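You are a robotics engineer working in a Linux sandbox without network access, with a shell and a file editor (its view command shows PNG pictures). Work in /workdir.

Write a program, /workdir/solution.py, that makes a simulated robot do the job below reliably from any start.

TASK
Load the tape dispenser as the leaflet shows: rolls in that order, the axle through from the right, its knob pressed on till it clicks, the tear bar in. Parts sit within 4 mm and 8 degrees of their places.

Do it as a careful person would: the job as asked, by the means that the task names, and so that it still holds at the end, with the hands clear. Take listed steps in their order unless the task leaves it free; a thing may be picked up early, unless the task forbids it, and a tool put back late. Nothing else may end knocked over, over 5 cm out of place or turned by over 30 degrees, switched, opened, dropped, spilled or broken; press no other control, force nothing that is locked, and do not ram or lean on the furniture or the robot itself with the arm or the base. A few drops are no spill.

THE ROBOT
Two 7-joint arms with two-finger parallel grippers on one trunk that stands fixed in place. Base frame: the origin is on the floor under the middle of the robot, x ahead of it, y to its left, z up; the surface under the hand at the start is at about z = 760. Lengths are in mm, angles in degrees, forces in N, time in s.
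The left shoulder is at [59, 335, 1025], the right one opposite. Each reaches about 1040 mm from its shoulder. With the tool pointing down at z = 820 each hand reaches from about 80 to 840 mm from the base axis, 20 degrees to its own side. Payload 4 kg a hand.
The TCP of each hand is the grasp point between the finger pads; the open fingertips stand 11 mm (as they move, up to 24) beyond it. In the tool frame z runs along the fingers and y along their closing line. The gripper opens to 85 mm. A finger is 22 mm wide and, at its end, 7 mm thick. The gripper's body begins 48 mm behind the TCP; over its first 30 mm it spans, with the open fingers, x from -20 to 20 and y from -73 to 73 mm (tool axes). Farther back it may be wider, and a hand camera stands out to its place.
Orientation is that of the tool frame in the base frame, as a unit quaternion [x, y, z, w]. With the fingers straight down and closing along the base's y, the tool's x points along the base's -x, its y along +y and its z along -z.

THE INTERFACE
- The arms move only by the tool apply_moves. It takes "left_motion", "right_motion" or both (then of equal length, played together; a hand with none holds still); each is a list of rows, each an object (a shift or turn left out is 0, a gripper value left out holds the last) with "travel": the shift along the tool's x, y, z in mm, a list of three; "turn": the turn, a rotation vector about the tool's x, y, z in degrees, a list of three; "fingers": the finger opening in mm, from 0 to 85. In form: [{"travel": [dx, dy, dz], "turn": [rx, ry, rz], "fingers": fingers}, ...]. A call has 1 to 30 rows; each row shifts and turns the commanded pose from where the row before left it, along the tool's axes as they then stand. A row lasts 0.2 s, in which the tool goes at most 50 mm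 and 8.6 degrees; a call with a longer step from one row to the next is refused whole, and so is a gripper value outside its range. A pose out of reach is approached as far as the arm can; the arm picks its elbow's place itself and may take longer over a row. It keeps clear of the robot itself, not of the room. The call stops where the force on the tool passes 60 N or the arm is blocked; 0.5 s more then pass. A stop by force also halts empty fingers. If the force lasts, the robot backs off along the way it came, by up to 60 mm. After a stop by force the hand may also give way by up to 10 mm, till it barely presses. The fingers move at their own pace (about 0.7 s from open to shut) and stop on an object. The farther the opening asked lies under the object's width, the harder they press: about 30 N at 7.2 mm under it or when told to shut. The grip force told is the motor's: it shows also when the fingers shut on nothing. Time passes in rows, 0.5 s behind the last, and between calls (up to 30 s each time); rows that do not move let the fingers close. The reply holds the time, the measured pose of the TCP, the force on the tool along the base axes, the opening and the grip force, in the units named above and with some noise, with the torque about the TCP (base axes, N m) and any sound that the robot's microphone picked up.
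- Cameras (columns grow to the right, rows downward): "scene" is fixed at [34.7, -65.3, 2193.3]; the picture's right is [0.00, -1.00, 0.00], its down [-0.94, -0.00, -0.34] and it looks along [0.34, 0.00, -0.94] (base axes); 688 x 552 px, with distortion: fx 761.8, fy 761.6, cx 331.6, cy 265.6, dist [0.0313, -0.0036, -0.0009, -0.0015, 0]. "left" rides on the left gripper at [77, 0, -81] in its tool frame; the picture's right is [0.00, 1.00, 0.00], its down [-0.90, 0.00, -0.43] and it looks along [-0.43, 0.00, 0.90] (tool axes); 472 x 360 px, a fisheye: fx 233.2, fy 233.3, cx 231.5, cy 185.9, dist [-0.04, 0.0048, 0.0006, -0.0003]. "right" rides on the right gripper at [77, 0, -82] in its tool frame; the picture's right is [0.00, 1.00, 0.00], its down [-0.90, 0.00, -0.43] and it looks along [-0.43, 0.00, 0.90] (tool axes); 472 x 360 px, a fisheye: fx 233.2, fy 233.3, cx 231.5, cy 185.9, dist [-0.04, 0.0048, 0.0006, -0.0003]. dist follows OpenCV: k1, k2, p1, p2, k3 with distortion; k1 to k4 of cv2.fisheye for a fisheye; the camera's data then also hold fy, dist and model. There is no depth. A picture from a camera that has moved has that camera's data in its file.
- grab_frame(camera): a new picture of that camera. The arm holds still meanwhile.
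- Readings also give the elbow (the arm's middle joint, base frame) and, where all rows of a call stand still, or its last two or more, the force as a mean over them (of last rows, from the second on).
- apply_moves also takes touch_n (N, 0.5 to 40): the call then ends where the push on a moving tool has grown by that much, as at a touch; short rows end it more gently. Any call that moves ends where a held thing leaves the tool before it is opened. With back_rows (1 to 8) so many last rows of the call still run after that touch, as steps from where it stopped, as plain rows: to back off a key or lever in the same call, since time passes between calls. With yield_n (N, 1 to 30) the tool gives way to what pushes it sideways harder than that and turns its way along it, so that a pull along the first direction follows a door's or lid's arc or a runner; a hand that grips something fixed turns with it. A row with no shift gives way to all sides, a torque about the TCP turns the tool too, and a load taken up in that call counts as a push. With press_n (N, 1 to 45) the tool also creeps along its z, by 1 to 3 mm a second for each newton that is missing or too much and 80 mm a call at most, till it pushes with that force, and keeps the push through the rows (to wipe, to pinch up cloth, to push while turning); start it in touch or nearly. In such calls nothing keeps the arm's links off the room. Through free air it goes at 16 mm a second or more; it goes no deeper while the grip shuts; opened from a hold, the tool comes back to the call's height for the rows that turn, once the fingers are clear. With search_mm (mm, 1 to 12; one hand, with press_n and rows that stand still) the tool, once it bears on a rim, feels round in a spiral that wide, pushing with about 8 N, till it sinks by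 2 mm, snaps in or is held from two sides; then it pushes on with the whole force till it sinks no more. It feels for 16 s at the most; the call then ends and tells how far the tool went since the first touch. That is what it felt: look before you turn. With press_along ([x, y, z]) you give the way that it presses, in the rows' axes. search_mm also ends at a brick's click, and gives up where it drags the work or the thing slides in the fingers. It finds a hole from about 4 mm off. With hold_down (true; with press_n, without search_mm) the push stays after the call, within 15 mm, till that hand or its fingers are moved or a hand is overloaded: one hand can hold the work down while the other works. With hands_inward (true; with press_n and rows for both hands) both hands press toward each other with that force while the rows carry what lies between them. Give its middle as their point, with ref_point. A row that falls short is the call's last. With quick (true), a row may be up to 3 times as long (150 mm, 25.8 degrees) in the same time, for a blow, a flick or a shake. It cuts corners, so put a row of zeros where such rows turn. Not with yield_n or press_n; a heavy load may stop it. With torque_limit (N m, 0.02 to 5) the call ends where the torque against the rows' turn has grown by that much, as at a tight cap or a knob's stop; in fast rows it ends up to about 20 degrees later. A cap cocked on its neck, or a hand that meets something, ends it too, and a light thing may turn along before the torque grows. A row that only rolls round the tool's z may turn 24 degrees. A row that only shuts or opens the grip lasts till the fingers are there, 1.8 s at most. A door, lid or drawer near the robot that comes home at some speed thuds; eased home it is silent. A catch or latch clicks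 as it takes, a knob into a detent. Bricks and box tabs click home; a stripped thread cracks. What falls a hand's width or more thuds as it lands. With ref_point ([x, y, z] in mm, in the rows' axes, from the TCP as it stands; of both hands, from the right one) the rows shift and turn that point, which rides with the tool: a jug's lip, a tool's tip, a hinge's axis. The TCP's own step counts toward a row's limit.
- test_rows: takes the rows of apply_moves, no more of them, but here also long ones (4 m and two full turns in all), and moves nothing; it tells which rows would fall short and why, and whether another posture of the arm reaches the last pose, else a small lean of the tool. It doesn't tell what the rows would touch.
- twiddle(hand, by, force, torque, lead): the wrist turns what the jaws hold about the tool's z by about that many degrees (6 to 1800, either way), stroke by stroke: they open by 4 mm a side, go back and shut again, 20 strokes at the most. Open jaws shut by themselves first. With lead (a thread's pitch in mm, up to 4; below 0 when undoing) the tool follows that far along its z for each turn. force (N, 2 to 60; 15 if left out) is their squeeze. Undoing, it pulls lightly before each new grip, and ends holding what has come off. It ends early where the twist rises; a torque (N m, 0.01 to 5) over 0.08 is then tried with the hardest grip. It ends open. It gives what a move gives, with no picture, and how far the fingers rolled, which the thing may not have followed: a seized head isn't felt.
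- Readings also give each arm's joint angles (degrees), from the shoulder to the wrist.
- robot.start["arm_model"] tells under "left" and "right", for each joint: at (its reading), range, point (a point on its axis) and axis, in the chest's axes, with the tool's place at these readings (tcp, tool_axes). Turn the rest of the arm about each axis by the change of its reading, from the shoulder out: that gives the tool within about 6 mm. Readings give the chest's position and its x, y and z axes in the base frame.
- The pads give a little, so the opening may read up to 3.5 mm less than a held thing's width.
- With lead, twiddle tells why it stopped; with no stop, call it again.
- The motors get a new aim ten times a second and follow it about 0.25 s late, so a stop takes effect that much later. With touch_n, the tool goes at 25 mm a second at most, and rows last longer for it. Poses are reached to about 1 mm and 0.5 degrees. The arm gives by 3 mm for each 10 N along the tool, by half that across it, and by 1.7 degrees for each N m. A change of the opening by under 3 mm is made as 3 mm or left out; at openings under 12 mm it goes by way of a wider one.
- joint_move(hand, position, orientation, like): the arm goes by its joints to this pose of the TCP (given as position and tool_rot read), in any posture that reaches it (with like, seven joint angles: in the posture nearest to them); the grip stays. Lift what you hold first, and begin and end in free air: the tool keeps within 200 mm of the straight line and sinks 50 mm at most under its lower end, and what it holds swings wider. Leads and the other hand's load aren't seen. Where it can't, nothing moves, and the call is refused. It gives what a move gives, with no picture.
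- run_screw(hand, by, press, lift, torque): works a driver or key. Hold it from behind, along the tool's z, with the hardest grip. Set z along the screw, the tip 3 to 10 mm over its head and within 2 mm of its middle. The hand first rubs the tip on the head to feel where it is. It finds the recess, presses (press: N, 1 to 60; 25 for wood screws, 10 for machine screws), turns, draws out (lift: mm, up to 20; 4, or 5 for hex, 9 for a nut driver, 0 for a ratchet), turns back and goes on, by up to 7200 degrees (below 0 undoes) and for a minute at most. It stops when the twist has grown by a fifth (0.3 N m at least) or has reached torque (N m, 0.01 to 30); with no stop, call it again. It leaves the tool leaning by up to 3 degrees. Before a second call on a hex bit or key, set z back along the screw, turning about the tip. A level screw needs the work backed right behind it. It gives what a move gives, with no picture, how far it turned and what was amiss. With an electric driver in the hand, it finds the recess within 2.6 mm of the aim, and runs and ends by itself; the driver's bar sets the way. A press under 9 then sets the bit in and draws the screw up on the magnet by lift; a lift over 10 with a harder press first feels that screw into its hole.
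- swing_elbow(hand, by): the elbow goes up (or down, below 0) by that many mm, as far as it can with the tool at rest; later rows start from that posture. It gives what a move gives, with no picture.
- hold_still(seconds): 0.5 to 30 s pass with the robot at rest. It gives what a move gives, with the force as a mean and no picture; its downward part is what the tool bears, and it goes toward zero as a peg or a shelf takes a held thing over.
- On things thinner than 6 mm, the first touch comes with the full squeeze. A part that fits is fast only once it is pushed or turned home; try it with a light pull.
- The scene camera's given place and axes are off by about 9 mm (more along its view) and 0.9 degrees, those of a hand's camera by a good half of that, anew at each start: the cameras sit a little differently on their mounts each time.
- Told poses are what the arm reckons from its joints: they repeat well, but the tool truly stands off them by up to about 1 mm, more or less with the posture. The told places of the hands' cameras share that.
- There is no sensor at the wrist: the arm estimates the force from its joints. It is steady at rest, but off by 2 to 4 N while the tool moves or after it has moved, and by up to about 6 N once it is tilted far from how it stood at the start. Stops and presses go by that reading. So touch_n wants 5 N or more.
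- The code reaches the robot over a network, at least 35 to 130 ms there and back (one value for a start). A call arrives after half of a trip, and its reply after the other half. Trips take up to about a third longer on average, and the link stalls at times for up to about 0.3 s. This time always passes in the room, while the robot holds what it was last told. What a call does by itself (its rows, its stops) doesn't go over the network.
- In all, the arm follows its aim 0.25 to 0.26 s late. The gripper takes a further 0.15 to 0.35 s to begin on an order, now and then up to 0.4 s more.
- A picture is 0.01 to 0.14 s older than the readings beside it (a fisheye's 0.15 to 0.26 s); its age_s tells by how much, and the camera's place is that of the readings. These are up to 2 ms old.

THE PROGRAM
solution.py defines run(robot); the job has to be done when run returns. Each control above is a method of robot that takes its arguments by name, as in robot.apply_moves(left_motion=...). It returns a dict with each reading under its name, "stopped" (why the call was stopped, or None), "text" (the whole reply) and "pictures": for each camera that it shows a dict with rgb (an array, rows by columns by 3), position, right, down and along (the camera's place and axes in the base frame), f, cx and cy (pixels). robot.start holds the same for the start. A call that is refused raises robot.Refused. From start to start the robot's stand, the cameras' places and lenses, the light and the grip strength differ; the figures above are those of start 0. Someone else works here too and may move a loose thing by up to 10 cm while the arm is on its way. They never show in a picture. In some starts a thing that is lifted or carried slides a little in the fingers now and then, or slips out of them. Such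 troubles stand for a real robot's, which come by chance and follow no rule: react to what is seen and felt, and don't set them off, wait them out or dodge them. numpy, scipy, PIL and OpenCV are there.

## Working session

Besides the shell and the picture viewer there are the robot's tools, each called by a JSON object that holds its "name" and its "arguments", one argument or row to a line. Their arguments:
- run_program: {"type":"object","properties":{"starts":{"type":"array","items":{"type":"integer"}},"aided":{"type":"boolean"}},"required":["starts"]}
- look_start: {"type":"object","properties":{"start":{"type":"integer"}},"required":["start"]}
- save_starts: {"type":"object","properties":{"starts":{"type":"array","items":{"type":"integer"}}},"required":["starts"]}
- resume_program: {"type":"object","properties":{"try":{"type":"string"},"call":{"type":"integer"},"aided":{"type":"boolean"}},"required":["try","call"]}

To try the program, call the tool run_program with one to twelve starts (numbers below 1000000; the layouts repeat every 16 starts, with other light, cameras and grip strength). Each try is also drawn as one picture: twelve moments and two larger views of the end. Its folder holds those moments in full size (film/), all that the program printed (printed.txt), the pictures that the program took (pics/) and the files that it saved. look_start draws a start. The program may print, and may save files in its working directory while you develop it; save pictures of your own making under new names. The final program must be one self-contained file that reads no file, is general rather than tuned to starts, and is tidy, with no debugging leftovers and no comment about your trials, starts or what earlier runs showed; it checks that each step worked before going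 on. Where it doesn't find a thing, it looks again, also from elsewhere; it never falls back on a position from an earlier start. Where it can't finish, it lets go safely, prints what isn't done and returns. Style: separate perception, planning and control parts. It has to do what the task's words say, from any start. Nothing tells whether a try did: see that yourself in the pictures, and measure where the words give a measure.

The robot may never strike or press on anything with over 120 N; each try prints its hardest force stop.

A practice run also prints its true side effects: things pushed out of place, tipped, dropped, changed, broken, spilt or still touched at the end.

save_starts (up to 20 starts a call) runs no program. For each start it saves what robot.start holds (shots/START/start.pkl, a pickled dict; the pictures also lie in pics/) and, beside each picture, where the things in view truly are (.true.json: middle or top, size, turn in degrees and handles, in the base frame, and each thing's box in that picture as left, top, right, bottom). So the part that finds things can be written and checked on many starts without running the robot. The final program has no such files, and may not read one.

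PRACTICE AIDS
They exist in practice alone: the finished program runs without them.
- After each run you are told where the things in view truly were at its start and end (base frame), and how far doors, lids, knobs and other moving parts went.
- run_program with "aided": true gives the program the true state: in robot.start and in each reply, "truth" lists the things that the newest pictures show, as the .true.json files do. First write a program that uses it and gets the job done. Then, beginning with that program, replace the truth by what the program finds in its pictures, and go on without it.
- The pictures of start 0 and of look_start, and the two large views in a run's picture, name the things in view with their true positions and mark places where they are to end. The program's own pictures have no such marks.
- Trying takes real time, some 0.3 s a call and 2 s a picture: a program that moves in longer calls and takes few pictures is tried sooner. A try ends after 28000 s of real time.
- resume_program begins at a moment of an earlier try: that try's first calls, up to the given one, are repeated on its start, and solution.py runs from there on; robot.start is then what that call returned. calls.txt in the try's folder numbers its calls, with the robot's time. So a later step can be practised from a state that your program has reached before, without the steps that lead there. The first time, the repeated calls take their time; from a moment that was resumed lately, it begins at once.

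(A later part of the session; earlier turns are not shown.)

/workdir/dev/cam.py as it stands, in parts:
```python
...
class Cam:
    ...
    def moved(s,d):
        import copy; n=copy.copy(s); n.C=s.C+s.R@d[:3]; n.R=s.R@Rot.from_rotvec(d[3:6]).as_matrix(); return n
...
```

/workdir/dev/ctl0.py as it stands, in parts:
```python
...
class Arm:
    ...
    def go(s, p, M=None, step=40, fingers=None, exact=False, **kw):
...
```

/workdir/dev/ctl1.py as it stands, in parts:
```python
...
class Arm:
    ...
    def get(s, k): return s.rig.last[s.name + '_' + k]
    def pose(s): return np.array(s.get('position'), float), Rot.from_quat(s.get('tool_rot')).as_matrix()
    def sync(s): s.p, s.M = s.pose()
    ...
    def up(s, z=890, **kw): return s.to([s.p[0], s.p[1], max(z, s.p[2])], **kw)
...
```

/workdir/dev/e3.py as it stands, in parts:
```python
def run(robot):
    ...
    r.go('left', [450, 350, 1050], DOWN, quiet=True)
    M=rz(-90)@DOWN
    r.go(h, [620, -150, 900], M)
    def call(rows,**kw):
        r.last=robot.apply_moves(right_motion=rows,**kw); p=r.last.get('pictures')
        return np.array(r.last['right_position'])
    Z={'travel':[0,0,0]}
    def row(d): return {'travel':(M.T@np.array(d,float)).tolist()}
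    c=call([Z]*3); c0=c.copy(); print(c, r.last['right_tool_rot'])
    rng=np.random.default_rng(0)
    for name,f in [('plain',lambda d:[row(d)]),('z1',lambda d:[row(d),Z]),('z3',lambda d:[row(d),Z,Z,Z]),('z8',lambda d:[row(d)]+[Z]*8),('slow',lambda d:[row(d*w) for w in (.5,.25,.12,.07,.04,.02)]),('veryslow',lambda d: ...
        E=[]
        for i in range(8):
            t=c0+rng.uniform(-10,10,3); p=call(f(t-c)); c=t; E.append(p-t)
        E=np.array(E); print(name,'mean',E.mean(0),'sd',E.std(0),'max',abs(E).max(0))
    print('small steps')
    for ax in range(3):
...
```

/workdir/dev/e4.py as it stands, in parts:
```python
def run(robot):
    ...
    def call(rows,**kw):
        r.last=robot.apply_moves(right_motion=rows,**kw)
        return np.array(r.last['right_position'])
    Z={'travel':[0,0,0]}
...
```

View /workdir/view/a.png

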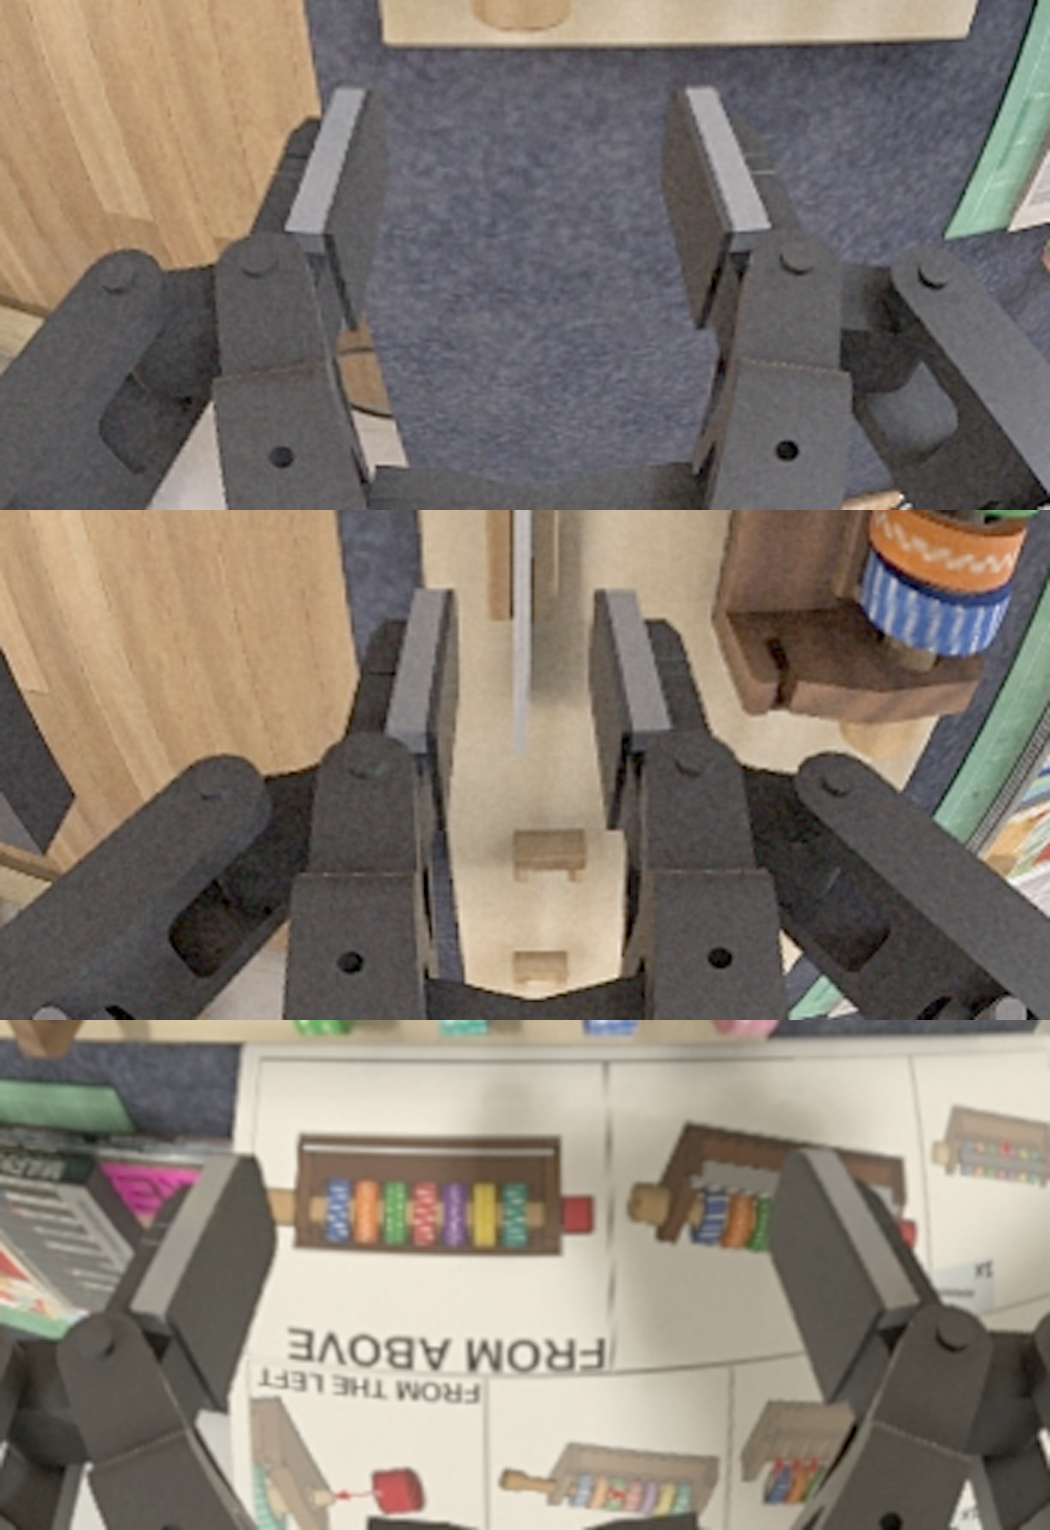

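```bash
cd /workdir; cat > src/a_geometry.py <<'E'
"""Load a tape dispenser: rolls in the leaflet's order, the axle, its knob and the tear bar.

The hand cameras find every part by fitting its outline. Each part is looked at right before it
is picked, again in the fingers before it is put in, and once more after it has been let go.
Lengths are in mm, angles in degrees, forces in N; poses are 4 x 4 matrices in the base frame.
"""
import itertools
from collections import namedtuple

import cv2
import numpy as np
from scipy.optimize import linear_sum_assignment
from scipy.spatial.transform import Rotation


# ----------------------------------------------------------------------------------------------
# Geometry
# ----------------------------------------------------------------------------------------------

X, Y, Z = np.eye(3)
norm = np.linalg.norm
inverse = np.linalg.inv


def unit(vectors):
    return vectors / np.maximum(norm(vectors, axis=-1, keepdims=True), 1e-9)


def pose_of(position=(0, 0, 0), axes=np.eye(3)):
    pose = np.eye(4)
    pose[:3, :3], pose[:3, 3] = axes, position
    return pose


def shift(x=0.0, y=0.0, z=0.0):
    return pose_of((x, y, z))


def turn(vector):
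    """The pose that turns about a rotation vector."""
    return pose_of(axes=Rotation.from_rotvec(np.radians(vector)).as_matrix())


def twist(step):
    """The pose that shifts by the first three numbers and turns by the last three."""
    return shift(*step[:3]) @ turn(step[3:])


def step_between(start, end):
    """The twist, in the axes of start, that leads to end."""
    change = inverse(start) @ end
    return np.r_[change[:3, 3], np.degrees(Rotation.from_matrix(change[:3, :3]).as_rotvec())]


def carry(pose, points):
    return np.asarray(points, float) @ pose[:3, :3].T + pose[:3, 3]


def heading(pose):
    """How far a pose's x is turned about the vertical."""
    return np.degrees(np.arctan2(pose[1, 0], pose[0, 0]))


def upright(position, yaw=0.0):
    return shift(*position) @ turn(yaw * Z)

E
cat > src/b_shapes.py <<'E'

# ----------------------------------------------------------------------------------------------
# Shapes of the parts. In a part's own frame y runs along its length and z up.
# ----------------------------------------------------------------------------------------------

class Prism:
    """A convex polygon drawn out along one axis.

    Its tint weighs the step in log red, green and blue across its outline, from outside to
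    inside, so that a clear edge of this material gives 1 or more.
    """
    SPACING = 3.0

    def __init__(self, polygon, axis, low, high, tint):
        self.tint = tint
        along = np.eye(3)[axis]
        corners = np.insert(np.array(polygon, float), axis, 0.0, axis=1)
        following = np.roll(corners, -1, axis=0)
        sides = unit(np.cross(following - corners, along))
        sides *= np.sign(sides[0] @ (corners[0] - corners.mean(0)))
        self.faces = np.vstack([sides, -along, along])
        self.depths = np.r_[np.sum(sides * corners, axis=1), -low, high]
        self.corners = np.vstack([corners + low * along, corners + high * along])

        count = len(corners)
        edges = [(corners[i] + level * along, following[i] + level * along, i, cap)
                 for level, cap in ((low, count), (high, count + 1)) for i in range(count)]
        if high - low > 1:
            edges += [(corners[i] + low * along, corners[i] + high * along, i, (i - 1) % count)
                      for i in range(count)]
        points, tangents, between = [], [], []
        for start, end, one, other in edges:
            pieces = max(1, round(norm(end - start) / self.SPACING))
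            points += [start + (end - start) * (k + 0.5) / pieces for k in range(pieces)]
            tangents += [end - start] * pieces
            between += [(one, other)] * pieces
        self.points, self.between = np.array(points), np.array(between)
        self.tangents = unit(np.array(tangents))

    def outline(self, eye):
        """Points of the outline as seen from eye, with their tangents and outward directions."""
        facing = (self.faces @ eye > self.depths)[self.between]
        keep = facing[:, 0] != facing[:, 1]
        points, tangents = self.points[keep], self.tangents[keep]
        outward = unit(np.cross(tangents, points - eye))
        outward *= np.sign(np.sum(outward * self.faces[self.between[keep]].sum(1), axis=1))[:, None]
        return points, tangents, outward

    def distance(self, eye, rays):
        """How far each ray from eye goes till it meets the prism; infinite if it misses."""
        slopes = rays @ self.faces.T
        slopes[np.abs(slopes) < 1e-9] = 1e-9
        crossings = (self.depths - self.faces @ eye) / slopes
        enters = np.where(slopes < 0, crossings, -np.inf).max(1)
        leaves = np.where(slopes > 0, crossings, np.inf).min(1)
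        return np.where((enters < leaves) & (leaves > 0), enters, np.inf)


def box(xs, ys, zs, tint):
    (x0, x1), (y0, y1) = xs, ys
    return Prism([(x0, y0), (x1, y0), (x1, y1), (x0, y1)], 2, *zs, tint)


def cylinder(diameter, ys, tint):
    angles = np.linspace(0, 2 * np.pi, 40, endpoint=False)
    return Prism(np.c_[np.cos(angles), np.sin(angles)] * diameter / 2, 1, *sorted(ys), tint)


DARK_WOOD = (1.5, -4.0, -1.5)
LIGHT_WOOD = (2.0, 3.0, 0.0)
AXLE_WOOD = (7.0, 0.0, -8.0)
RED = (3.0, -3.0, 0.0)
METAL = (-5.0, 0.0, 6.0)
BLACK = (-1.5, -1.0, 0.0)
GREY = (2.0, 2.0, 2.0)

ROLL_DIAMETER, ROLL_BORE, ROLL_WIDTH = 45.0, 32.0, 15.0
HEAD_DIAMETER, HEAD_LENGTH, SHAFT_LENGTH, PEG_LENGTH = 28.0, 24.0, 192.0, 11.0
KNOB_DIAMETER, KNOB_LENGTH = 28.0, 22.0
BAR_THICKNESS, BAR_LENGTH, BAR_HEIGHT = 4.0, 182.5, 24.0
STAND_END, WALL_THICKNESS, WALL_TOP = 95.5, 12.0, 55.0
SLOT_COUNT, SLOT_PITCH = 7, 20.7
HOLE_X, HOLE_Z = 13.0, 36.0
GROOVE_X, GROOVE_FLOOR, GROOVE_TOP = -32.2, 28.0, 47.5
PAD_WIDTH, PAD_THICKNESS, PAD_LENGTH = 22.0, 7.0, 37.5


def stand_shape():
    """Its origin lies under its middle, on the board; the groove is on the side of -x."""
    shape = [box((-42.7, 42.7), (-STAND_END, STAND_END), (4, 13.5), DARK_WOOD)]
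    front = [(-42.5, 13), (-42.5, 45), (-39.5, GROOVE_TOP), (-29.5, GROOVE_TOP), (-29.5, 13)]
    back = [(-29.5, 13), (-29.5, GROOVE_TOP), (-8, WALL_TOP), (29.5, WALL_TOP), (37.5, 47), (37.5, 13)]
    for low in (-STAND_END, STAND_END - WALL_THICKNESS):
        shape += [Prism(profile, 1, low, low + WALL_THICKNESS, DARK_WOOD) for profile in (front, back)]
    for y in (np.arange(SLOT_COUNT + 1) - SLOT_COUNT / 2) * SLOT_PITCH:
        gable = [(y - 1.85, 13.5), (y - 1.85, 22.5), (y, 25), (y + 1.85, 22.5), (y + 1.85, 13.5)]
        shape.append(Prism(gable, 0, -3, 29, LIGHT_WOOD))
    return shape


def roll_shape(tint):
    half, core = ROLL_WIDTH / 2, tuple(-weight for weight in tint)
    return [cylinder(ROLL_DIAMETER, (-half, half), tint),
            cylinder(ROLL_BORE, (half, half + 0.01), core),
            cylinder(ROLL_BORE, (-half, -half - 0.01), core)]


def axle_shape():
    """Its origin is the middle of its head."""
    neck = HEAD_LENGTH / 2
    end = neck + SHAFT_LENGTH
    return [cylinder(HEAD_DIAMETER, (-neck, neck), AXLE_WOOD),
            cylinder(18, (neck, end - 1), AXLE_WOOD),
            cylinder(10, (end - 1, end + PEG_LENGTH), AXLE_WOOD)]


def knob_shape():
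    """Its bore opens toward -y."""
    return [cylinder(KNOB_DIAMETER, (-KNOB_LENGTH / 2, KNOB_LENGTH / 2), RED)]


def bar_shape():
    """Only its top: the sides mirror their surroundings."""
    top, across, along = BAR_HEIGHT / 2, BAR_THICKNESS / 2, BAR_LENGTH / 2
    return [box((-across, across), (-along, along), (top - 0.01, top), METAL)]


def fingertip(opening):
    """How far the fingertips stand beyond the TCP."""
    return float(np.interp(opening, (0, 28, 45, 60, 85), (24.3, 24, 22, 19, 11)))


def gripper_shape(opening):
    """Both pads with their lighter flanks, and the linkage, in the tool frame."""
    tip, half = fingertip(opening), PAD_WIDTH / 2
    zs = (tip - PAD_LENGTH, tip)
    shape = [box((-40, 40), (-45, 45), (-120, -60), None)]
    for side in (-1, 1):
        inner, outer = side * opening / 2, side * (opening / 2 + PAD_THICKNESS)
        shape += [box((-half, half), (inner, outer), zs, BLACK),
                  Prism(list(zip((inner, outer, outer, inner), np.repeat(zs, 2))), 0, half, half + 0.01, GREY),
                  box((-9, 9), (outer, outer + side * 9), (tip - 45, tip - 7), None),
                  box((-20, 20), (inner + side * 3, outer + side * 42), (-80, tip - PAD_LENGTH), None)]
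    return shape

E
cat > src/c_perception.py <<'E'

# ----------------------------------------------------------------------------------------------
# Perception: pictures and outline fitting
# ----------------------------------------------------------------------------------------------

class Thing:
    """Something with a shape and a pose."""

    def __init__(self, name, shape, pose=None):
        self.name, self.shape, self.pose = name, shape, pose

    @property
    def place(self):
        return self.pose[:3, 3]


class Shot:
    """A picture of a hand's fisheye camera. The mount's pose corrects the camera's told pose."""

    def __init__(self, picture, mount, tool, opening):
        axes = np.array([picture['right'], picture['down'], picture['along']], float).T
        self.told = pose_of(picture['position'], Rotation.from_matrix(axes).as_matrix())
        self.mount = mount
        self.gripper = Thing('gripper', gripper_shape(opening), tool)
        self.focal = np.array([picture['f'], picture['fy']])
        self.centre = np.array([picture['cx'], picture['cy']])
        self.lens = np.r_[picture['dist'][3::-1], 1.0]
        rgb = picture['rgb'].astype(np.float32)
        self.linear = cv2.GaussianBlur((rgb / 255) ** 2.2, (0, 0), 0.6)
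        self.log = np.log(cv2.GaussianBlur(rgb, (0, 0), 0.7) + 10)

    @property
    def camera(self):
        return self.told @ self.mount.pose

    def project(self, points):
        local = carry(inverse(self.camera), points)
        radius = np.hypot(local[..., 0], local[..., 1]) + 1e-9
        angle = np.arctan2(radius, local[..., 2])
        spread = angle * np.polyval(self.lens, angle ** 2) / radius
        return local[..., :2] * spread[..., None] * self.focal + self.centre

    def shows(self, pixels, margin=4):
        """Which pixels lie in the picture and in the lens's circle."""
        size = np.array(self.log.shape[1::-1])
        return (np.all((pixels > margin) & (pixels < size - 1 - margin), axis=-1)
                & (norm(pixels - self.centre, axis=-1) < size[0] / 2 - 4 - margin))

    def surfaces(self, points, things):
        """For each prism of the things, how far before the points the line of sight meets it."""
        eye = self.camera[:3, 3]
        rays, ranges = unit(points - eye), norm(points - eye, axis=-1)
        for thing in things:
            local_eye, local_rays = carry(inverse(thing.pose), eye), rays @ thing.pose[:3, :3]
            for prism in thing.shape:
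                yield thing, prism, ranges - prism.distance(local_eye, local_rays)

    def sees(self, points, things=()):
        """Which points are in the picture and hidden neither by the gripper nor by the things."""
        seen = self.shows(self.project(points))
        for _, _, ahead in self.surfaces(points, [self.gripper, *things]):
            seen &= ahead < 1
        return seen


def sample(image, pixels):
    pixels = pixels.astype(np.float32)
    return cv2.remap(image, pixels[..., 0], pixels[..., 1], cv2.INTER_LINEAR, borderMode=cv2.BORDER_REPLICATE)


class Trace:
    """A thing's expected outline in a shot, and the picture's edges within some pixels of it.

    Per outline point: scale (pixels per mm), offsets of the nearest edges (pixels, outward) and
    their strengths (0 to 1).
    """
    STEP, EDGES = 0.5, 4

    def __init__(self, thing, shot, others, span):
        self.thing, self.shot = thing, shot
        self.points, tangents, self.outward, tints = self._outline(others)
        self.pixels = shot.project(self.points)
        across = shot.project(self.points + self.outward) - self.pixels
        self.scale, self.across = norm(across, axis=1), unit(across)
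        self.offsets = self.strengths = np.zeros((len(tints), self.EDGES))
        if len(tints):
            self._find_edges(unit(shot.project(self.points + tangents) - self.pixels), tints, span)

    def _outline(self, others):
        thing, shot = self.thing, self.shot
        eye = carry(inverse(thing.pose), shot.camera[:3, 3])
        outlines = [(*prism.outline(eye), prism.tint) for prism in thing.shape if prism.tint]
        points, tangents, outward = (np.vstack([outline[i] for outline in outlines]) @ thing.pose[:3, :3].T
                                     for i in range(3))
        tints = np.vstack([np.tile(outline[3], (len(outline[0]), 1)) for outline in outlines])
        points = points + thing.place
        keep = shot.shows(shot.project(points))
        around = dict.fromkeys([thing, shot.gripper, *others])
        for owner, prism, ahead in shot.surfaces(points + 0.8 * outward, around):
            keep &= ahead < 2
            if owner is thing and prism.tint:
                keep &= np.isinf(ahead) | np.any(tints != prism.tint, axis=1)
        return points[keep], tangents[keep], outward[keep], tints[keep]

    def _find_edges(self, along, tints, span):
        """Log colour tells which steps belong to the material; linear colour tells where they are."""
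        steps = np.arange(-span - 3, span + 3.01, self.STEP)
        line = self.pixels[:, None] + steps[:, None] * self.across[:, None]
        log, linear = (sum(sample(image, line + k * along[:, None]) for k in (-1.5, 0, 1.5)) / 3
                       for image in (self.shot.log, self.shot.linear))
        level = np.einsum('nsc,nc->ns', log, tints)
        rise = np.maximum(level[:, :-8] - level[:, 8:], 0) * self.shot.shows(line[:, 4:-4], 2)
        if span <= 3:
            level = np.einsum('nsc,nc->ns', linear, tints / (linear.mean(1) + 0.002))
        slope = level[:, 1:-3] - level[:, 3:-1] + level[:, :-4] - level[:, 4:]
        before, here, after = slope[:, 1:-3], slope[:, 2:-2], slope[:, 3:-1]
        peak = (here > before) & (here >= after) & (here > 0)
        offsets = steps[4:-4] + self.STEP * (after - before) / np.where(peak, 4 * here - 2 * (before + after), np.inf)
        strengths = peak * rise ** 2 / (rise ** 2 + 0.6)
        best = np.argsort(-strengths, axis=1)[:, :self.EDGES]
        self.offsets, self.strengths = (np.take_along_axis(a, best, 1) for a in (offsets, strengths))

    def sensitivity(self, target):
        """How many pixels the outline moves outward for each part of a twist of the target."""
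        if target is self.thing:
            frame, sign = target.pose, 1
        elif target is self.shot.mount:
            frame, sign = self.shot.camera, -1
        else:
            return np.zeros((len(self.points), 6))
        arms, outward = carry(inverse(frame), self.points), self.outward @ frame[:3, :3]
        return sign * self.scale[:, None] * np.hstack([outward, np.radians(np.cross(arms, outward))])


def agreement(offsets, strengths, moved, tolerance):
    """How well each edge agrees with an outline that has moved by so many pixels."""
    return strengths * np.exp(-0.5 * ((offsets - moved[..., None]) / tolerance) ** 2)


def support(thing, shot, others=()):
    """The share of a thing's outline that the picture confirms, and how many points it has."""
    trace = Trace(thing, shot, others, 3)
    count = len(trace.points)
    return agreement(trace.offsets, trace.strengths, np.zeros(count), 1.2).max(1).sum() / max(count, 12), count


def fit(freedom, views, others=(), search=True):
    """Move targets (things or camera mounts) till the outlines lie on the pictures' edges.

    freedom gives for each target how far off it may be, as a twist in its own frame; views are
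    pairs of a thing and a shot. With search the whole range is tried first.
    """
    spreads = np.concatenate(list(freedom.values())).astype(float)
    free = spreads > 0
    total = np.zeros(free.sum())
    for span, tolerances in ([(None, (2.5, 2, 1.5))] if search else []) + [(6, (2.5, 1.8, 1.3)), (3, (1.2, 0.8, 0.8))]:
        reach = [span or search_span(freedom.get(thing), thing, shot) for thing, shot in views]
        traces = [Trace(thing, shot, others, pixels) for (thing, shot), pixels in zip(views, reach)]
        effect = np.vstack([np.hstack([trace.sensitivity(target) for target in freedom]) for trace in traces])
        effect = effect[:, free] * spreads[free]
        if len(effect) < 6:
            return
        offsets, strengths = (np.vstack([getattr(trace, key) for trace in traces]) for key in ('offsets', 'strengths'))
        guesses = np.zeros((1, len(total))) if span else best_guesses(effect, offsets, strengths)
        change = settle(guesses, effect, offsets, strengths, tolerances, total)
        total += change
        steps = np.zeros(len(spreads))
        steps[free] = change * spreads[free]
        for target, step in zip(freedom, steps.reshape(-1, 6)):
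            target.pose = target.pose @ twist(step)


def search_span(spread, thing, shot):
    """How many pixels an outline may lie from where it is expected."""
    size = max(norm(prism.corners, axis=1).max() for prism in thing.shape)
    reach = max(spread[:3]) + 0.7 * size * np.radians(max(spread[3:]))
    return float(np.clip(np.ceil(reach * shot.focal[0] / norm(thing.place - shot.camera[:3, 3])), 7, 40))


def best_guesses(effect, offsets, strengths):
    guesses = np.random.default_rng(0).uniform(-1, 1, (1500, effect.shape[1]))
    guesses[0] = 0
    some = slice(None, None, len(effect) // 120 + 1)
    scores = agreement(offsets[some], strengths[some], guesses @ effect[some].T, 2.5).max(2).sum(1)
    return guesses[np.argsort(-scores)[:12]]


def settle(guesses, effect, offsets, strengths, tolerances, total):
    """Robust least squares from each guess, in units of the spreads; gives the best result."""
    for tolerance in np.repeat(tolerances, 3):
        votes = agreement(offsets, strengths, guesses @ effect.T, tolerance)
        weights = votes.max(2)
        aims = np.sum(votes * offsets, axis=2) / (votes.sum(2) + 1e-9)
        stiffness = (effect.T * weights[:, None]) @ effect + 2 * np.eye(len(total))
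        guesses = np.linalg.solve(stiffness, ((weights * aims) @ effect - 2 * total)[..., None])[..., 0]
    return guesses[agreement(offsets, strengths, guesses @ effect.T, tolerances[-1]).max(2).sum(1).argmax()]

E
cat > dev/t.py <<'E'
import sys,pickle,time,glob,os
for f in sorted(glob.glob('/workdir/src/[a-z]_*.py')): exec(compile(open(f).read(),f,'exec'))
np.set_printoptions(precision=2, suppress=True, linewidth=170)
def load(run):
    log=pickle.load(open(f'/workdir/runs/{run}/log.pkl','rb'))
    mounts={h:Thing(h,[],np.eye(4)) for h in ('left','right')}; shots=[]
    for d in log:
        h=list(d['pictures'])[0]
        if h=='scene': shots.append(None); continue
        s=mk(d,h,mounts[h]); shots.append(s)
    return log,shots,mounts
def mk(d,h,mount):
    tool=pose_of(d[h+'_position'],Rotation.from_quat(d[h+'_tool_rot']).as_matrix())
    s=Shot(d['pictures'][h],mount,tool,d[h+'_width']); s.rgb=d['pictures'][h]['rgb']; s.tag=d.get('tag',''); s.hand=h; s.truth={t['name']:t for t in d.get('truth',[])}; s.opening=d[h+'_width']
    return s
def draw(shot,things,others=(),sc=2,crop=None,gam=0.75,label=''):
    im=(255*(cv2.resize(shot.rgb[:,:,::-1],None,fx=sc,fy=sc,interpolation=cv2.INTER_CUBIC)/255.)**gam).astype(np.uint8).copy()
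    allp=[]
    for th in things:
        tr=Trace(th,shot,others,3)
        if not len(tr.points): continue
        a=agreement(tr.offsets,tr.strengths,np.zeros(len(tr.points)),1.2).max(1); allp.append(tr.pixels)
        for p,v in zip(tr.pixels,a):
            q=((p+0.5)*sc-0.5)*16
            cv2.circle(im,(int(q[0]),int(q[1])),16,(0,255,0) if v>0.5 else (0,255,255) if v>0.2 else (0,0,255),-1,cv2.LINE_AA,4)
    if crop is not None and allp:
        c=np.vstack(allp); c=(c.min(0)+c.max(0))/2*sc; w,h=crop
        x=int(np.clip(c[0]-w/2,0,im.shape[1]-w)); y=int(np.clip(c[1]-h/2,0,im.shape[0]-h)); im=im[y:y+h,x:x+w].copy()
    cv2.putText(im,label or shot.tag,(4,16),0,0.5,(255,255,0),1)
    return im
def tile(ims,cols,out='/workdir/view/a.png'):
    h=max(i.shape[0] for i in ims); w=max(i.shape[1] for i in ims)
    ims=[np.pad(i,((0,h-i.shape[0]),(0,w-i.shape[1]),(0,0))) for i in ims]
    while len(ims)%cols: ims.append(np.zeros_like(ims[0]))
    cv2.imwrite(out,np.vstack([np.hstack(ims[k:k+cols]) for k in range(0,len(ims),cols)]))
E
cat > dev/t1.py <<'E'
exec(open('/workdir/dev/t.py').read())
log,shots,mounts=load('005_start0')
stand=Thing('stand',stand_shape(),upright((607,-110,771.5)))
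m=mounts['right']; S=shots[:15]
t0=time.time()
fit({m:(5,5,6,0,0,1)},[(S[1].gripper,S[1])]) if 0 else None
for s in S:
    stand.pose=upright((607,-110,771.5)); t0=time.time()
    fit({stand:(10,10,8,0,0,5)},[(stand,s)]); print(s.tag,stand.place,heading(stand.pose).round(2),np.round(support(stand,s),2),round(time.time()-t0,2))
m.pose=twist([-1.83,-0.11,4.3,-0.19,0.09,-0.06]); stand.pose=upright((607,-110,771.5))
for k in range(2):
    fit({m:(5,5,5,1,1,1),stand:(5,5,5,0,0,3)},[(stand,s) for s in S],search=False)
    print(step_between(np.eye(4),m.pose),stand.place,heading(stand.pose))
tile([draw(s,[stand,s.gripper],sc=2) for s in (S[1],S[5],S[8],S[12])],2)
p0=stand.pose.copy()
for s in S:
    stand.pose=p0.copy(); fit({stand:(5,5,0,0,0,3)},[(stand,s)]); a=step_between(p0,stand.pose)[[0,1,5]]
    stand.pose=p0.copy(); fit({stand:(5,5,5,0,0,3)},[(stand,s)]); print(s.tag,a,step_between(p0,stand.pose)[[0,1,2,5]],np.round(support(stand,s),2))
E
python3 dev/t1.py
```

```text
a [ 603.9  -108.53  775.38] -0.11 [  0.7 471. ] 0.1
f0 [ 604.3  -107.69  776.06] 0.06 [  0.68 460.  ] 0.08
f-25 [ 602.34 -108.39  773.47] -0.0 [  0.52 469.  ] 0.08
f+20 [ 605.2  -107.37  776.05] 0.01 [  0.66 400.  ] 0.07
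y-45 [ 606.35 -106.5   776.03] 0.05 [  0.71 472.  ] 0.07
y-90 [ 608.41 -107.91  773.97] -0.04 [  0.68 477.  ] 0.08
y-90b [ 609.05 -106.34  773.81] -0.31 [  0.74 306.  ] 0.08
y-135 [ 609.69 -108.89  774.22] 0.14 [  0.62 476.  ] 0.09
y-180 [ 610.04 -112.3   773.91] -0.21 [  0.58 467.  ] 0.09
y-180b [ 607.85 -110.85  775.46] 0.02 [  0.72 444.  ] 0.08
y-225 [ 608.52 -113.01  775.  ] -0.2 [  0.59 475.  ] 0.08
y-270 [ 605.36 -111.89  774.93] 0.12 [  0.6 476. ] 0.08
y-270b [ 606.3  -116.22  772.14] -0.2 [  0.75 260.  ] 0.06
y-270c [ 605.78 -116.19  771.  ] -0.15 [  0.78 182.  ] 0.05
y-270d [ 605.58 -113.42  774.19] -0.17 [  0.57 437.  ] 0.08
[-2.87 -0.64  4.02 -0.47  0.36  0.27] [ 607.09 -109.67  772.02] -0.11512893885108344
[-2.88 -0.65  4.02 -0.47  0.36  0.27] [ 607.09 -109.67  772.02] -0.11659479627252861
a [ 0.15 -0.05 -0.22] [-0.12 -0.03  0.76 -0.24] [  0.7 475. ]
f0 [ 0.02  0.34 -0.02] [-0.26  0.38  1.06 -0.03] [  0.68 456.  ]
f-25 [-1.43 -0.24 -0.06] [-1.16 -0.17 -0.41 -0.05] [  0.51 466.  ]
f+20 [-0.32  0.55 -0.16] [-0.53  0.58  0.94 -0.18] [  0.66 405.  ]
y-45 [0.23 0.12 0.07] [-0.02  0.16  1.06  0.08] [  0.71 472.  ]
y-90 [-0.28 -0.63 -0.  ] [-0.26 -0.74 -0.88 -0.01] [  0.67 477.  ]
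y-90b [ 0.09 -0.3  -0.16] [ 0.1  -0.43 -0.16 -0.14] [  0.73 305.  ]
y-135 [-0.03 -0.01 -0.05] [-0.25 -0.01 -0.66 -0.01] [  0.62 472.  ]
y-180 [ 0.87 -0.82 -0.48] [ 0.21 -1.1  -1.33 -0.28] [  0.59 469.  ]
y-180b [-0.18  0.57 -0.11] [-0.14  0.51 -0.55 -0.08] [  0.72 442.  ]
y-225 [ 0.63 -0.35 -0.2 ] [ 0.63 -0.35 -0.02 -0.2 ] [  0.6 476. ]
y-270 [-0.16  0.24  0.11] [-0.16  0.23  0.04  0.11] [  0.6 477. ]
y-270b [ 0.59 -4.04  0.02] [ 0.61 -3.23 -0.79  0.06] [  0.76 256.  ]
y-270c [-0.29 -5.24 -0.17] [-0.09 -3.86 -0.74  0.05] [  0.78 174.  ]
y-270d [ 0.03 -0.03  0.06] [ 0.03 -0.09  0.13  0.06] [  0.56 438.  ]
```

View /workdir/view/a.png

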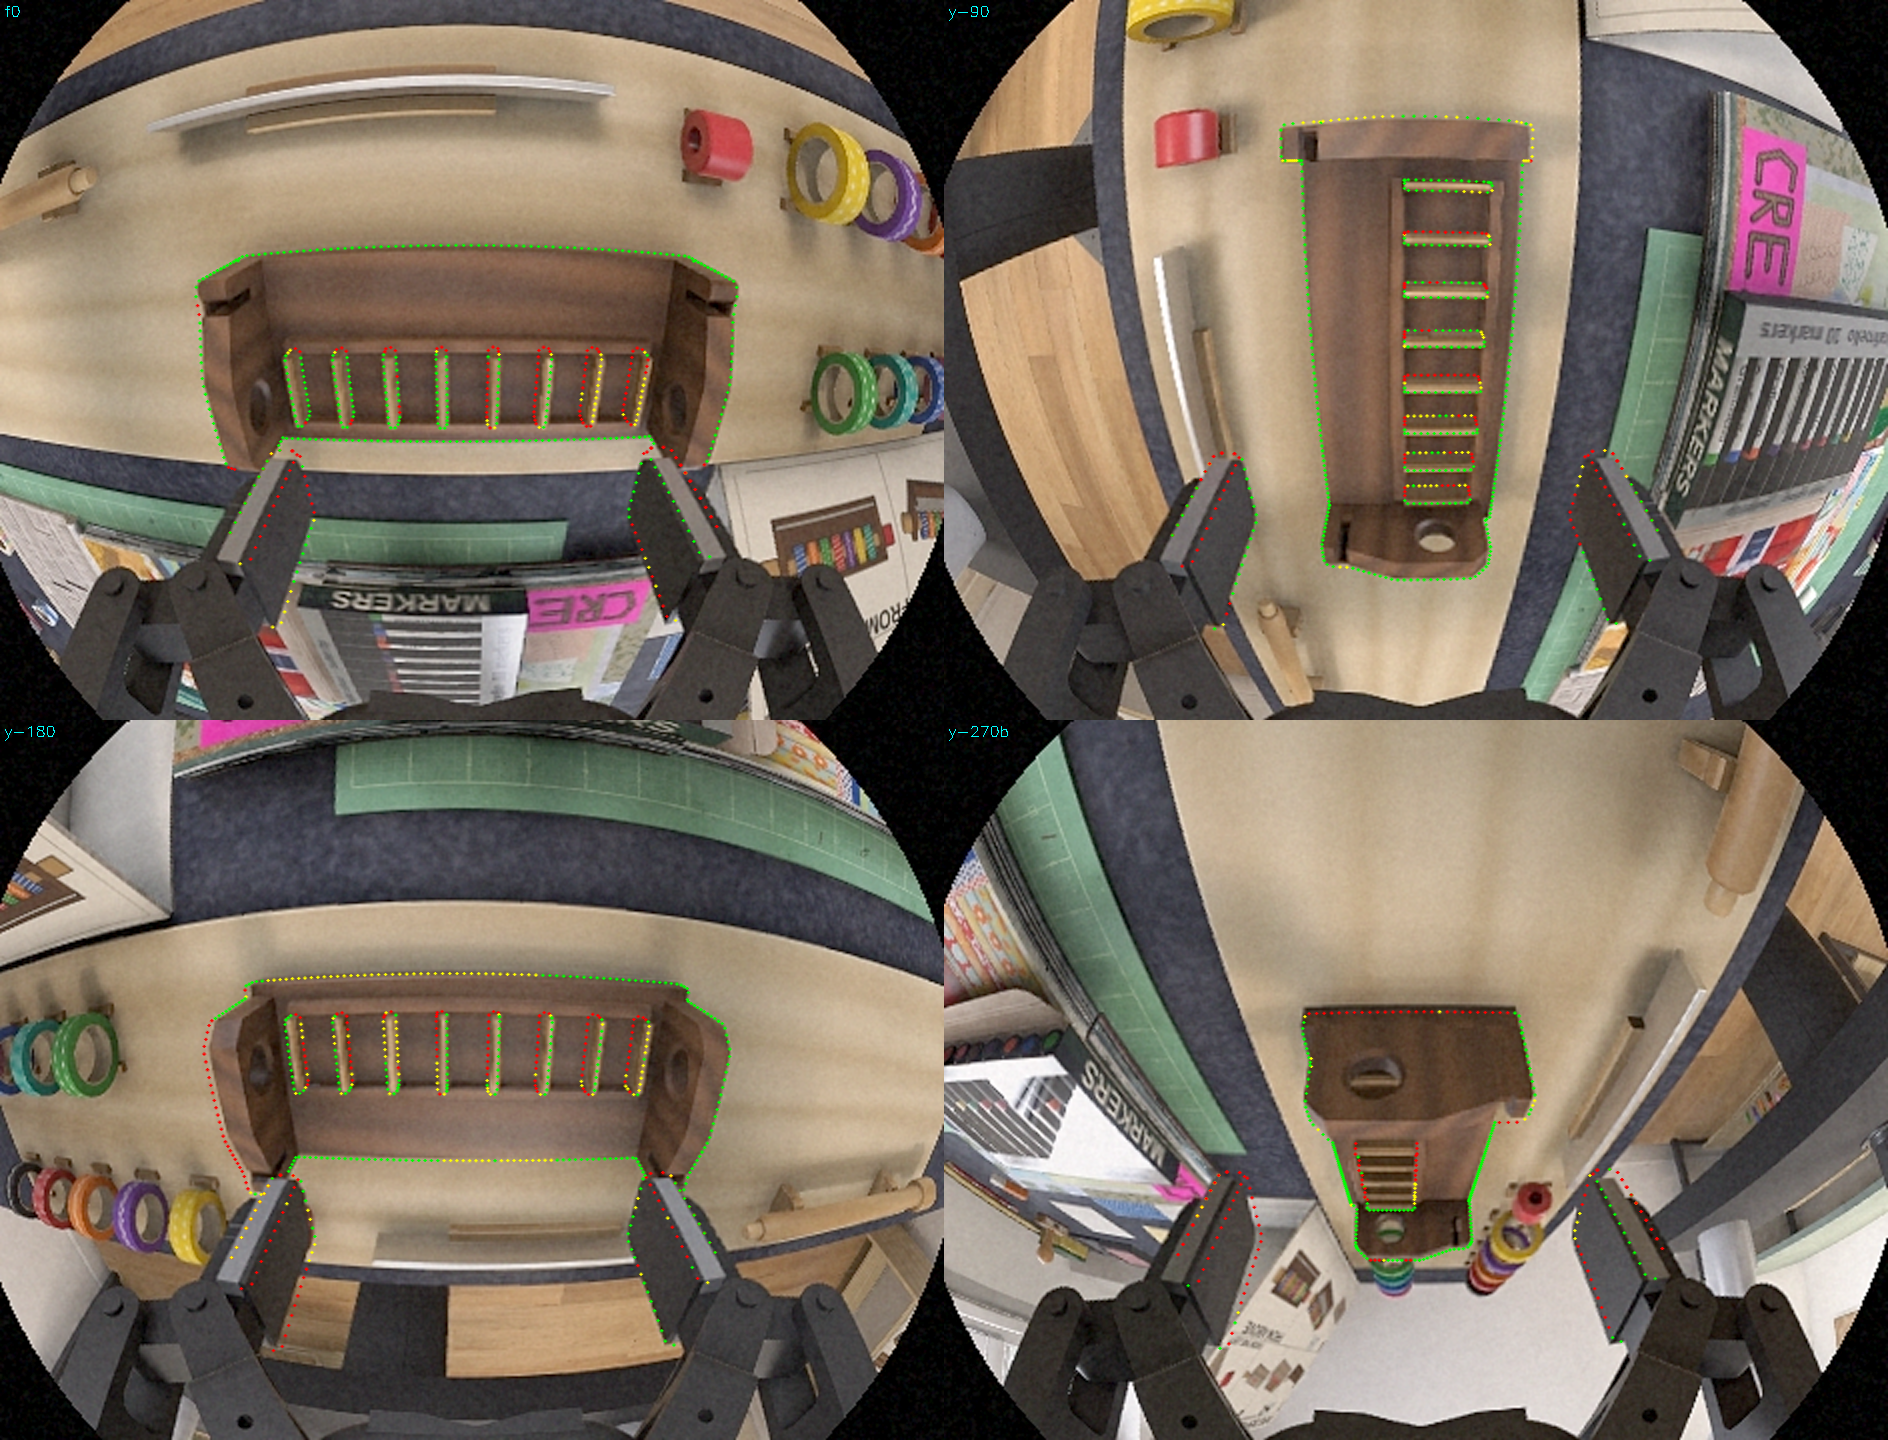

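```bash
cd /workdir; cat dev/ba.py | sed -n 1,69p; cat > dev/t2.py <<'E'
exec(open('/workdir/dev/t.py').read())
sys.path.insert(0,'/workdir/dev')
log,shots,mounts=load('005_start0'); cams=pickle.load(open('/workdir/runs/005_start0/cams.pkl','rb'))
for s,c in zip(shots,cams): s.told=pose_of(c.C,c.R)
stand=Thing('stand',stand_shape(),upright((607,-110,771.5)))
fit({stand:(5,5,5,0,0,3)},[(stand,s) for s in shots[:15]],search=False); print(stand.place,heading(stand.pose))
def crop(s,P,sc=6,w=470,h=360):
    im=draw(s,[stand],sc=sc,gam=0.6); c=s.project(carry(stand.pose,P))*sc
    x=int(np.clip(c[0]-w/2,0,im.shape[1]-w)); y=int(np.clip(c[1]-h/2,0,im.shape[0]-h)); return im[y:y+h,x:x+w]
S=shots
tile([crop(S[5],[13,50,20]),crop(S[5],[13,-30,20]),crop(S[1],[13,50,20]),crop(S[1],[13,-50,20]),
      crop(S[5],[-25,90,47]),crop(S[5],[25,90,47]),crop(S[12],[-25,-95,20]),crop(S[12],[25,-95,20]),
      crop(S[8],[35,85,20]),crop(S[8],[-35,85,30]),crop(S[2],[-35,85,20]),crop(S[2],[-35,-85,30])],4)
E
python3 dev/t2.py
```

```text
import sys; sys.path.insert(0,'dev')
from cam import *
from scipy.optimize import least_squares
from scipy.sparse import lil_matrix
def ba(cams, free_intr=False, sig=(0.4,0.001)):
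    sift=cv2.SIFT_create(4000,contrastThreshold=0.015)
    F=[]
    for c in cams:
        g=cv2.cvtColor(c.rgb,cv2.COLOR_RGB2GRAY); g2=cv2.resize(g,None,fx=2,fy=2,interpolation=cv2.INTER_CUBIC)
        k,d=sift.detectAndCompute(g2,None); uv=(np.array([p.pt for p in k])-0.25+0.5)/2-0.5
        ok=(np.linalg.norm(uv-c.c,axis=1)<225)&((uv[:,1]<225)|((abs(uv[:,0]-c.c[0])<80)&(uv[:,1]<335)))
        d=np.sqrt(d/d.sum(1,keepdims=True)); F.append((uv[ok],d[ok],c.ray(uv[ok])))
    par={}
    def find(a):
        while par.setdefault(a,a)!=a: a=par[a]
        return a
    for i in range(len(cams)):
        for j in range(i):
            b=cams[j].C-cams[i].C
            if np.linalg.norm(b)<15: continue
            S=F[i][1]@F[j][1].T; m=S.argmax(1); back=S.argmax(0); s1=S.max(1); s2=np.partition(S,-2,axis=1)[:,-2]
            ok=(back[m]==np.arange(len(m)))&((1-s1)<0.55*(1-s2))
            for a in np.where(ok)[0]:
                r1,r2=F[i][2][a],F[j][2][m[a]]; n=np.cross(r1,r2)
                if np.linalg.norm(n)<0.05: continue
                t=np.linalg.lstsq(np.c_[r1,-r2],b,rcond=None)[0]
                if t.min()<50 or t.max()>900 or abs(n@b)/np.linalg.norm(n)>12+0.02*t.max(): continue
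                par[find((i,a))]=find((j,m[a]))
    tr={}
    for a in list(par): tr.setdefault(find(a),[]).append(a)
    tr=[t for t in tr.values() if len({i for i,_ in t})==len(t) and len(t)>=2]
    X=[]
    for t in tr:
        A=sum(np.eye(3)-np.outer(F[i][2][a],F[i][2][a]) for i,a in t); B=sum((np.eye(3)-np.outer(F[i][2][a],F[i][2][a]))@cams[i].C for i,a in t); X.append(np.linalg.solve(A,B))
    X=np.array(X); ci=np.array([i for t in tr for i,a in t]); pi=np.array([k for k,t in enumerate(tr) for _ in t]); uv=np.array([F[i][0][a] for t in tr for i,a in t])
    n=len(cams); print('tracks',len(tr),'obs',len(ci),np.bincount(ci))
    NP=6+3+6*n
    def mk(p):
        out=[]
        for i,c in enumerate(cams):
            k=c.moved(p[:6]+p[9+6*i:15+6*i]); k.f=c.f*(1+p[6]); k.k=c.k+np.array([p[7],0,0,0]); out.append(k)
        return out
    def res(p,X):
        cs=mk(p); r=np.zeros_like(uv)
        for i,c in enumerate(cs): r[ci==i]=c.proj(X[pi[ci==i]])-uv[ci==i]
        return r
    p=np.zeros(NP); prior=np.r_[[1/10]*3,[1/0.03]*3,[1/0.02 if free_intr else 1e6]*2,1e6,([1/sig[0]]*3+[1/sig[1]]*3)*n]
    for it in range(25):
        r=res(p,X); e=np.linalg.norm(r,axis=1); sc=max(0.4,8*0.6**it); w=1/(1+(e/sc)**2)**2/0.3**2
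        Jp=np.zeros((len(ci),2,NP))
        for k in range(8):
            d=np.zeros(NP); d[k]=1e-5; J=(res(p+d,X)-r)/1e-5; Jp[:,:,k]=J
            if k<6: Jp[np.arange(len(ci)),:,9+6*ci+k]=J
        Jx=np.stack([(res(p,X+1e-3*np.eye(3)[k])-r)/1e-3 for k in range(3)],-1)
        V=np.zeros((len(X),3,3)); np.add.at(V,pi,np.einsum('n,nia,nib->nab',w,Jx,Jx)); V+=1e-4*np.eye(3)
        W=np.zeros((len(X),NP,3)); np.add.at(W,pi,np.einsum('n,nia,nib->nab',w,Jp,Jx))
        gx=np.zeros((len(X),3)); np.add.at(gx,pi,np.einsum('n,nia,ni->na',w,Jx,r))
        Jf=(Jp*np.sqrt(w)[:,None,None]).reshape(-1,NP); U=Jf.T@Jf+np.diag(prior**2); gp=Jf.T@(r*np.sqrt(w)[:,None]).ravel()+prior**2*p
        Vi=np.linalg.inv(V); Y=W@Vi; S=U-np.einsum('pab,pcb->ac',Y,W); dp=-np.linalg.solve(S,gp-np.einsum('pab,pb->a',Y,gx))
        X=X-np.einsum('pab,pb->pa',Vi,gx+np.einsum('pab,a->pb',W,dp)); p=p+dp
    e=np.linalg.norm(res(p,X),axis=1); sd=np.sqrt(np.diag(np.linalg.inv(S)))
    print('med',np.median(e),'inl',(e<1).mean(),'mount',p[:3],np.degrees(p[3:6]),'sd',sd[:3],np.degrees(sd[3:6]),'intr',p[6]*100,p[7]*100,sd[6:8]*100)
    q=p[9:].reshape(n,6); print('per view rms',q[:,:3].std(0),np.degrees(q[:,3:].std(0)))
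    return mk(p),p,X
if __name__=='__main__':
    log,cams=load(sys.argv[1]); cams=cams[:int(sys.argv[2])]
    ba(cams,True)
    cs,p,X=ba(cams); pickle.dump(cs,open(sys.argv[1]+'/cams.pkl','wb'))
    print(np.c_[p[9:].reshape(-1,6)[:,:3],np.degrees(p[9:].reshape(-1,6)[:,3:])])
[ 607.08 -109.74  771.15] 0.03577679366253686
```

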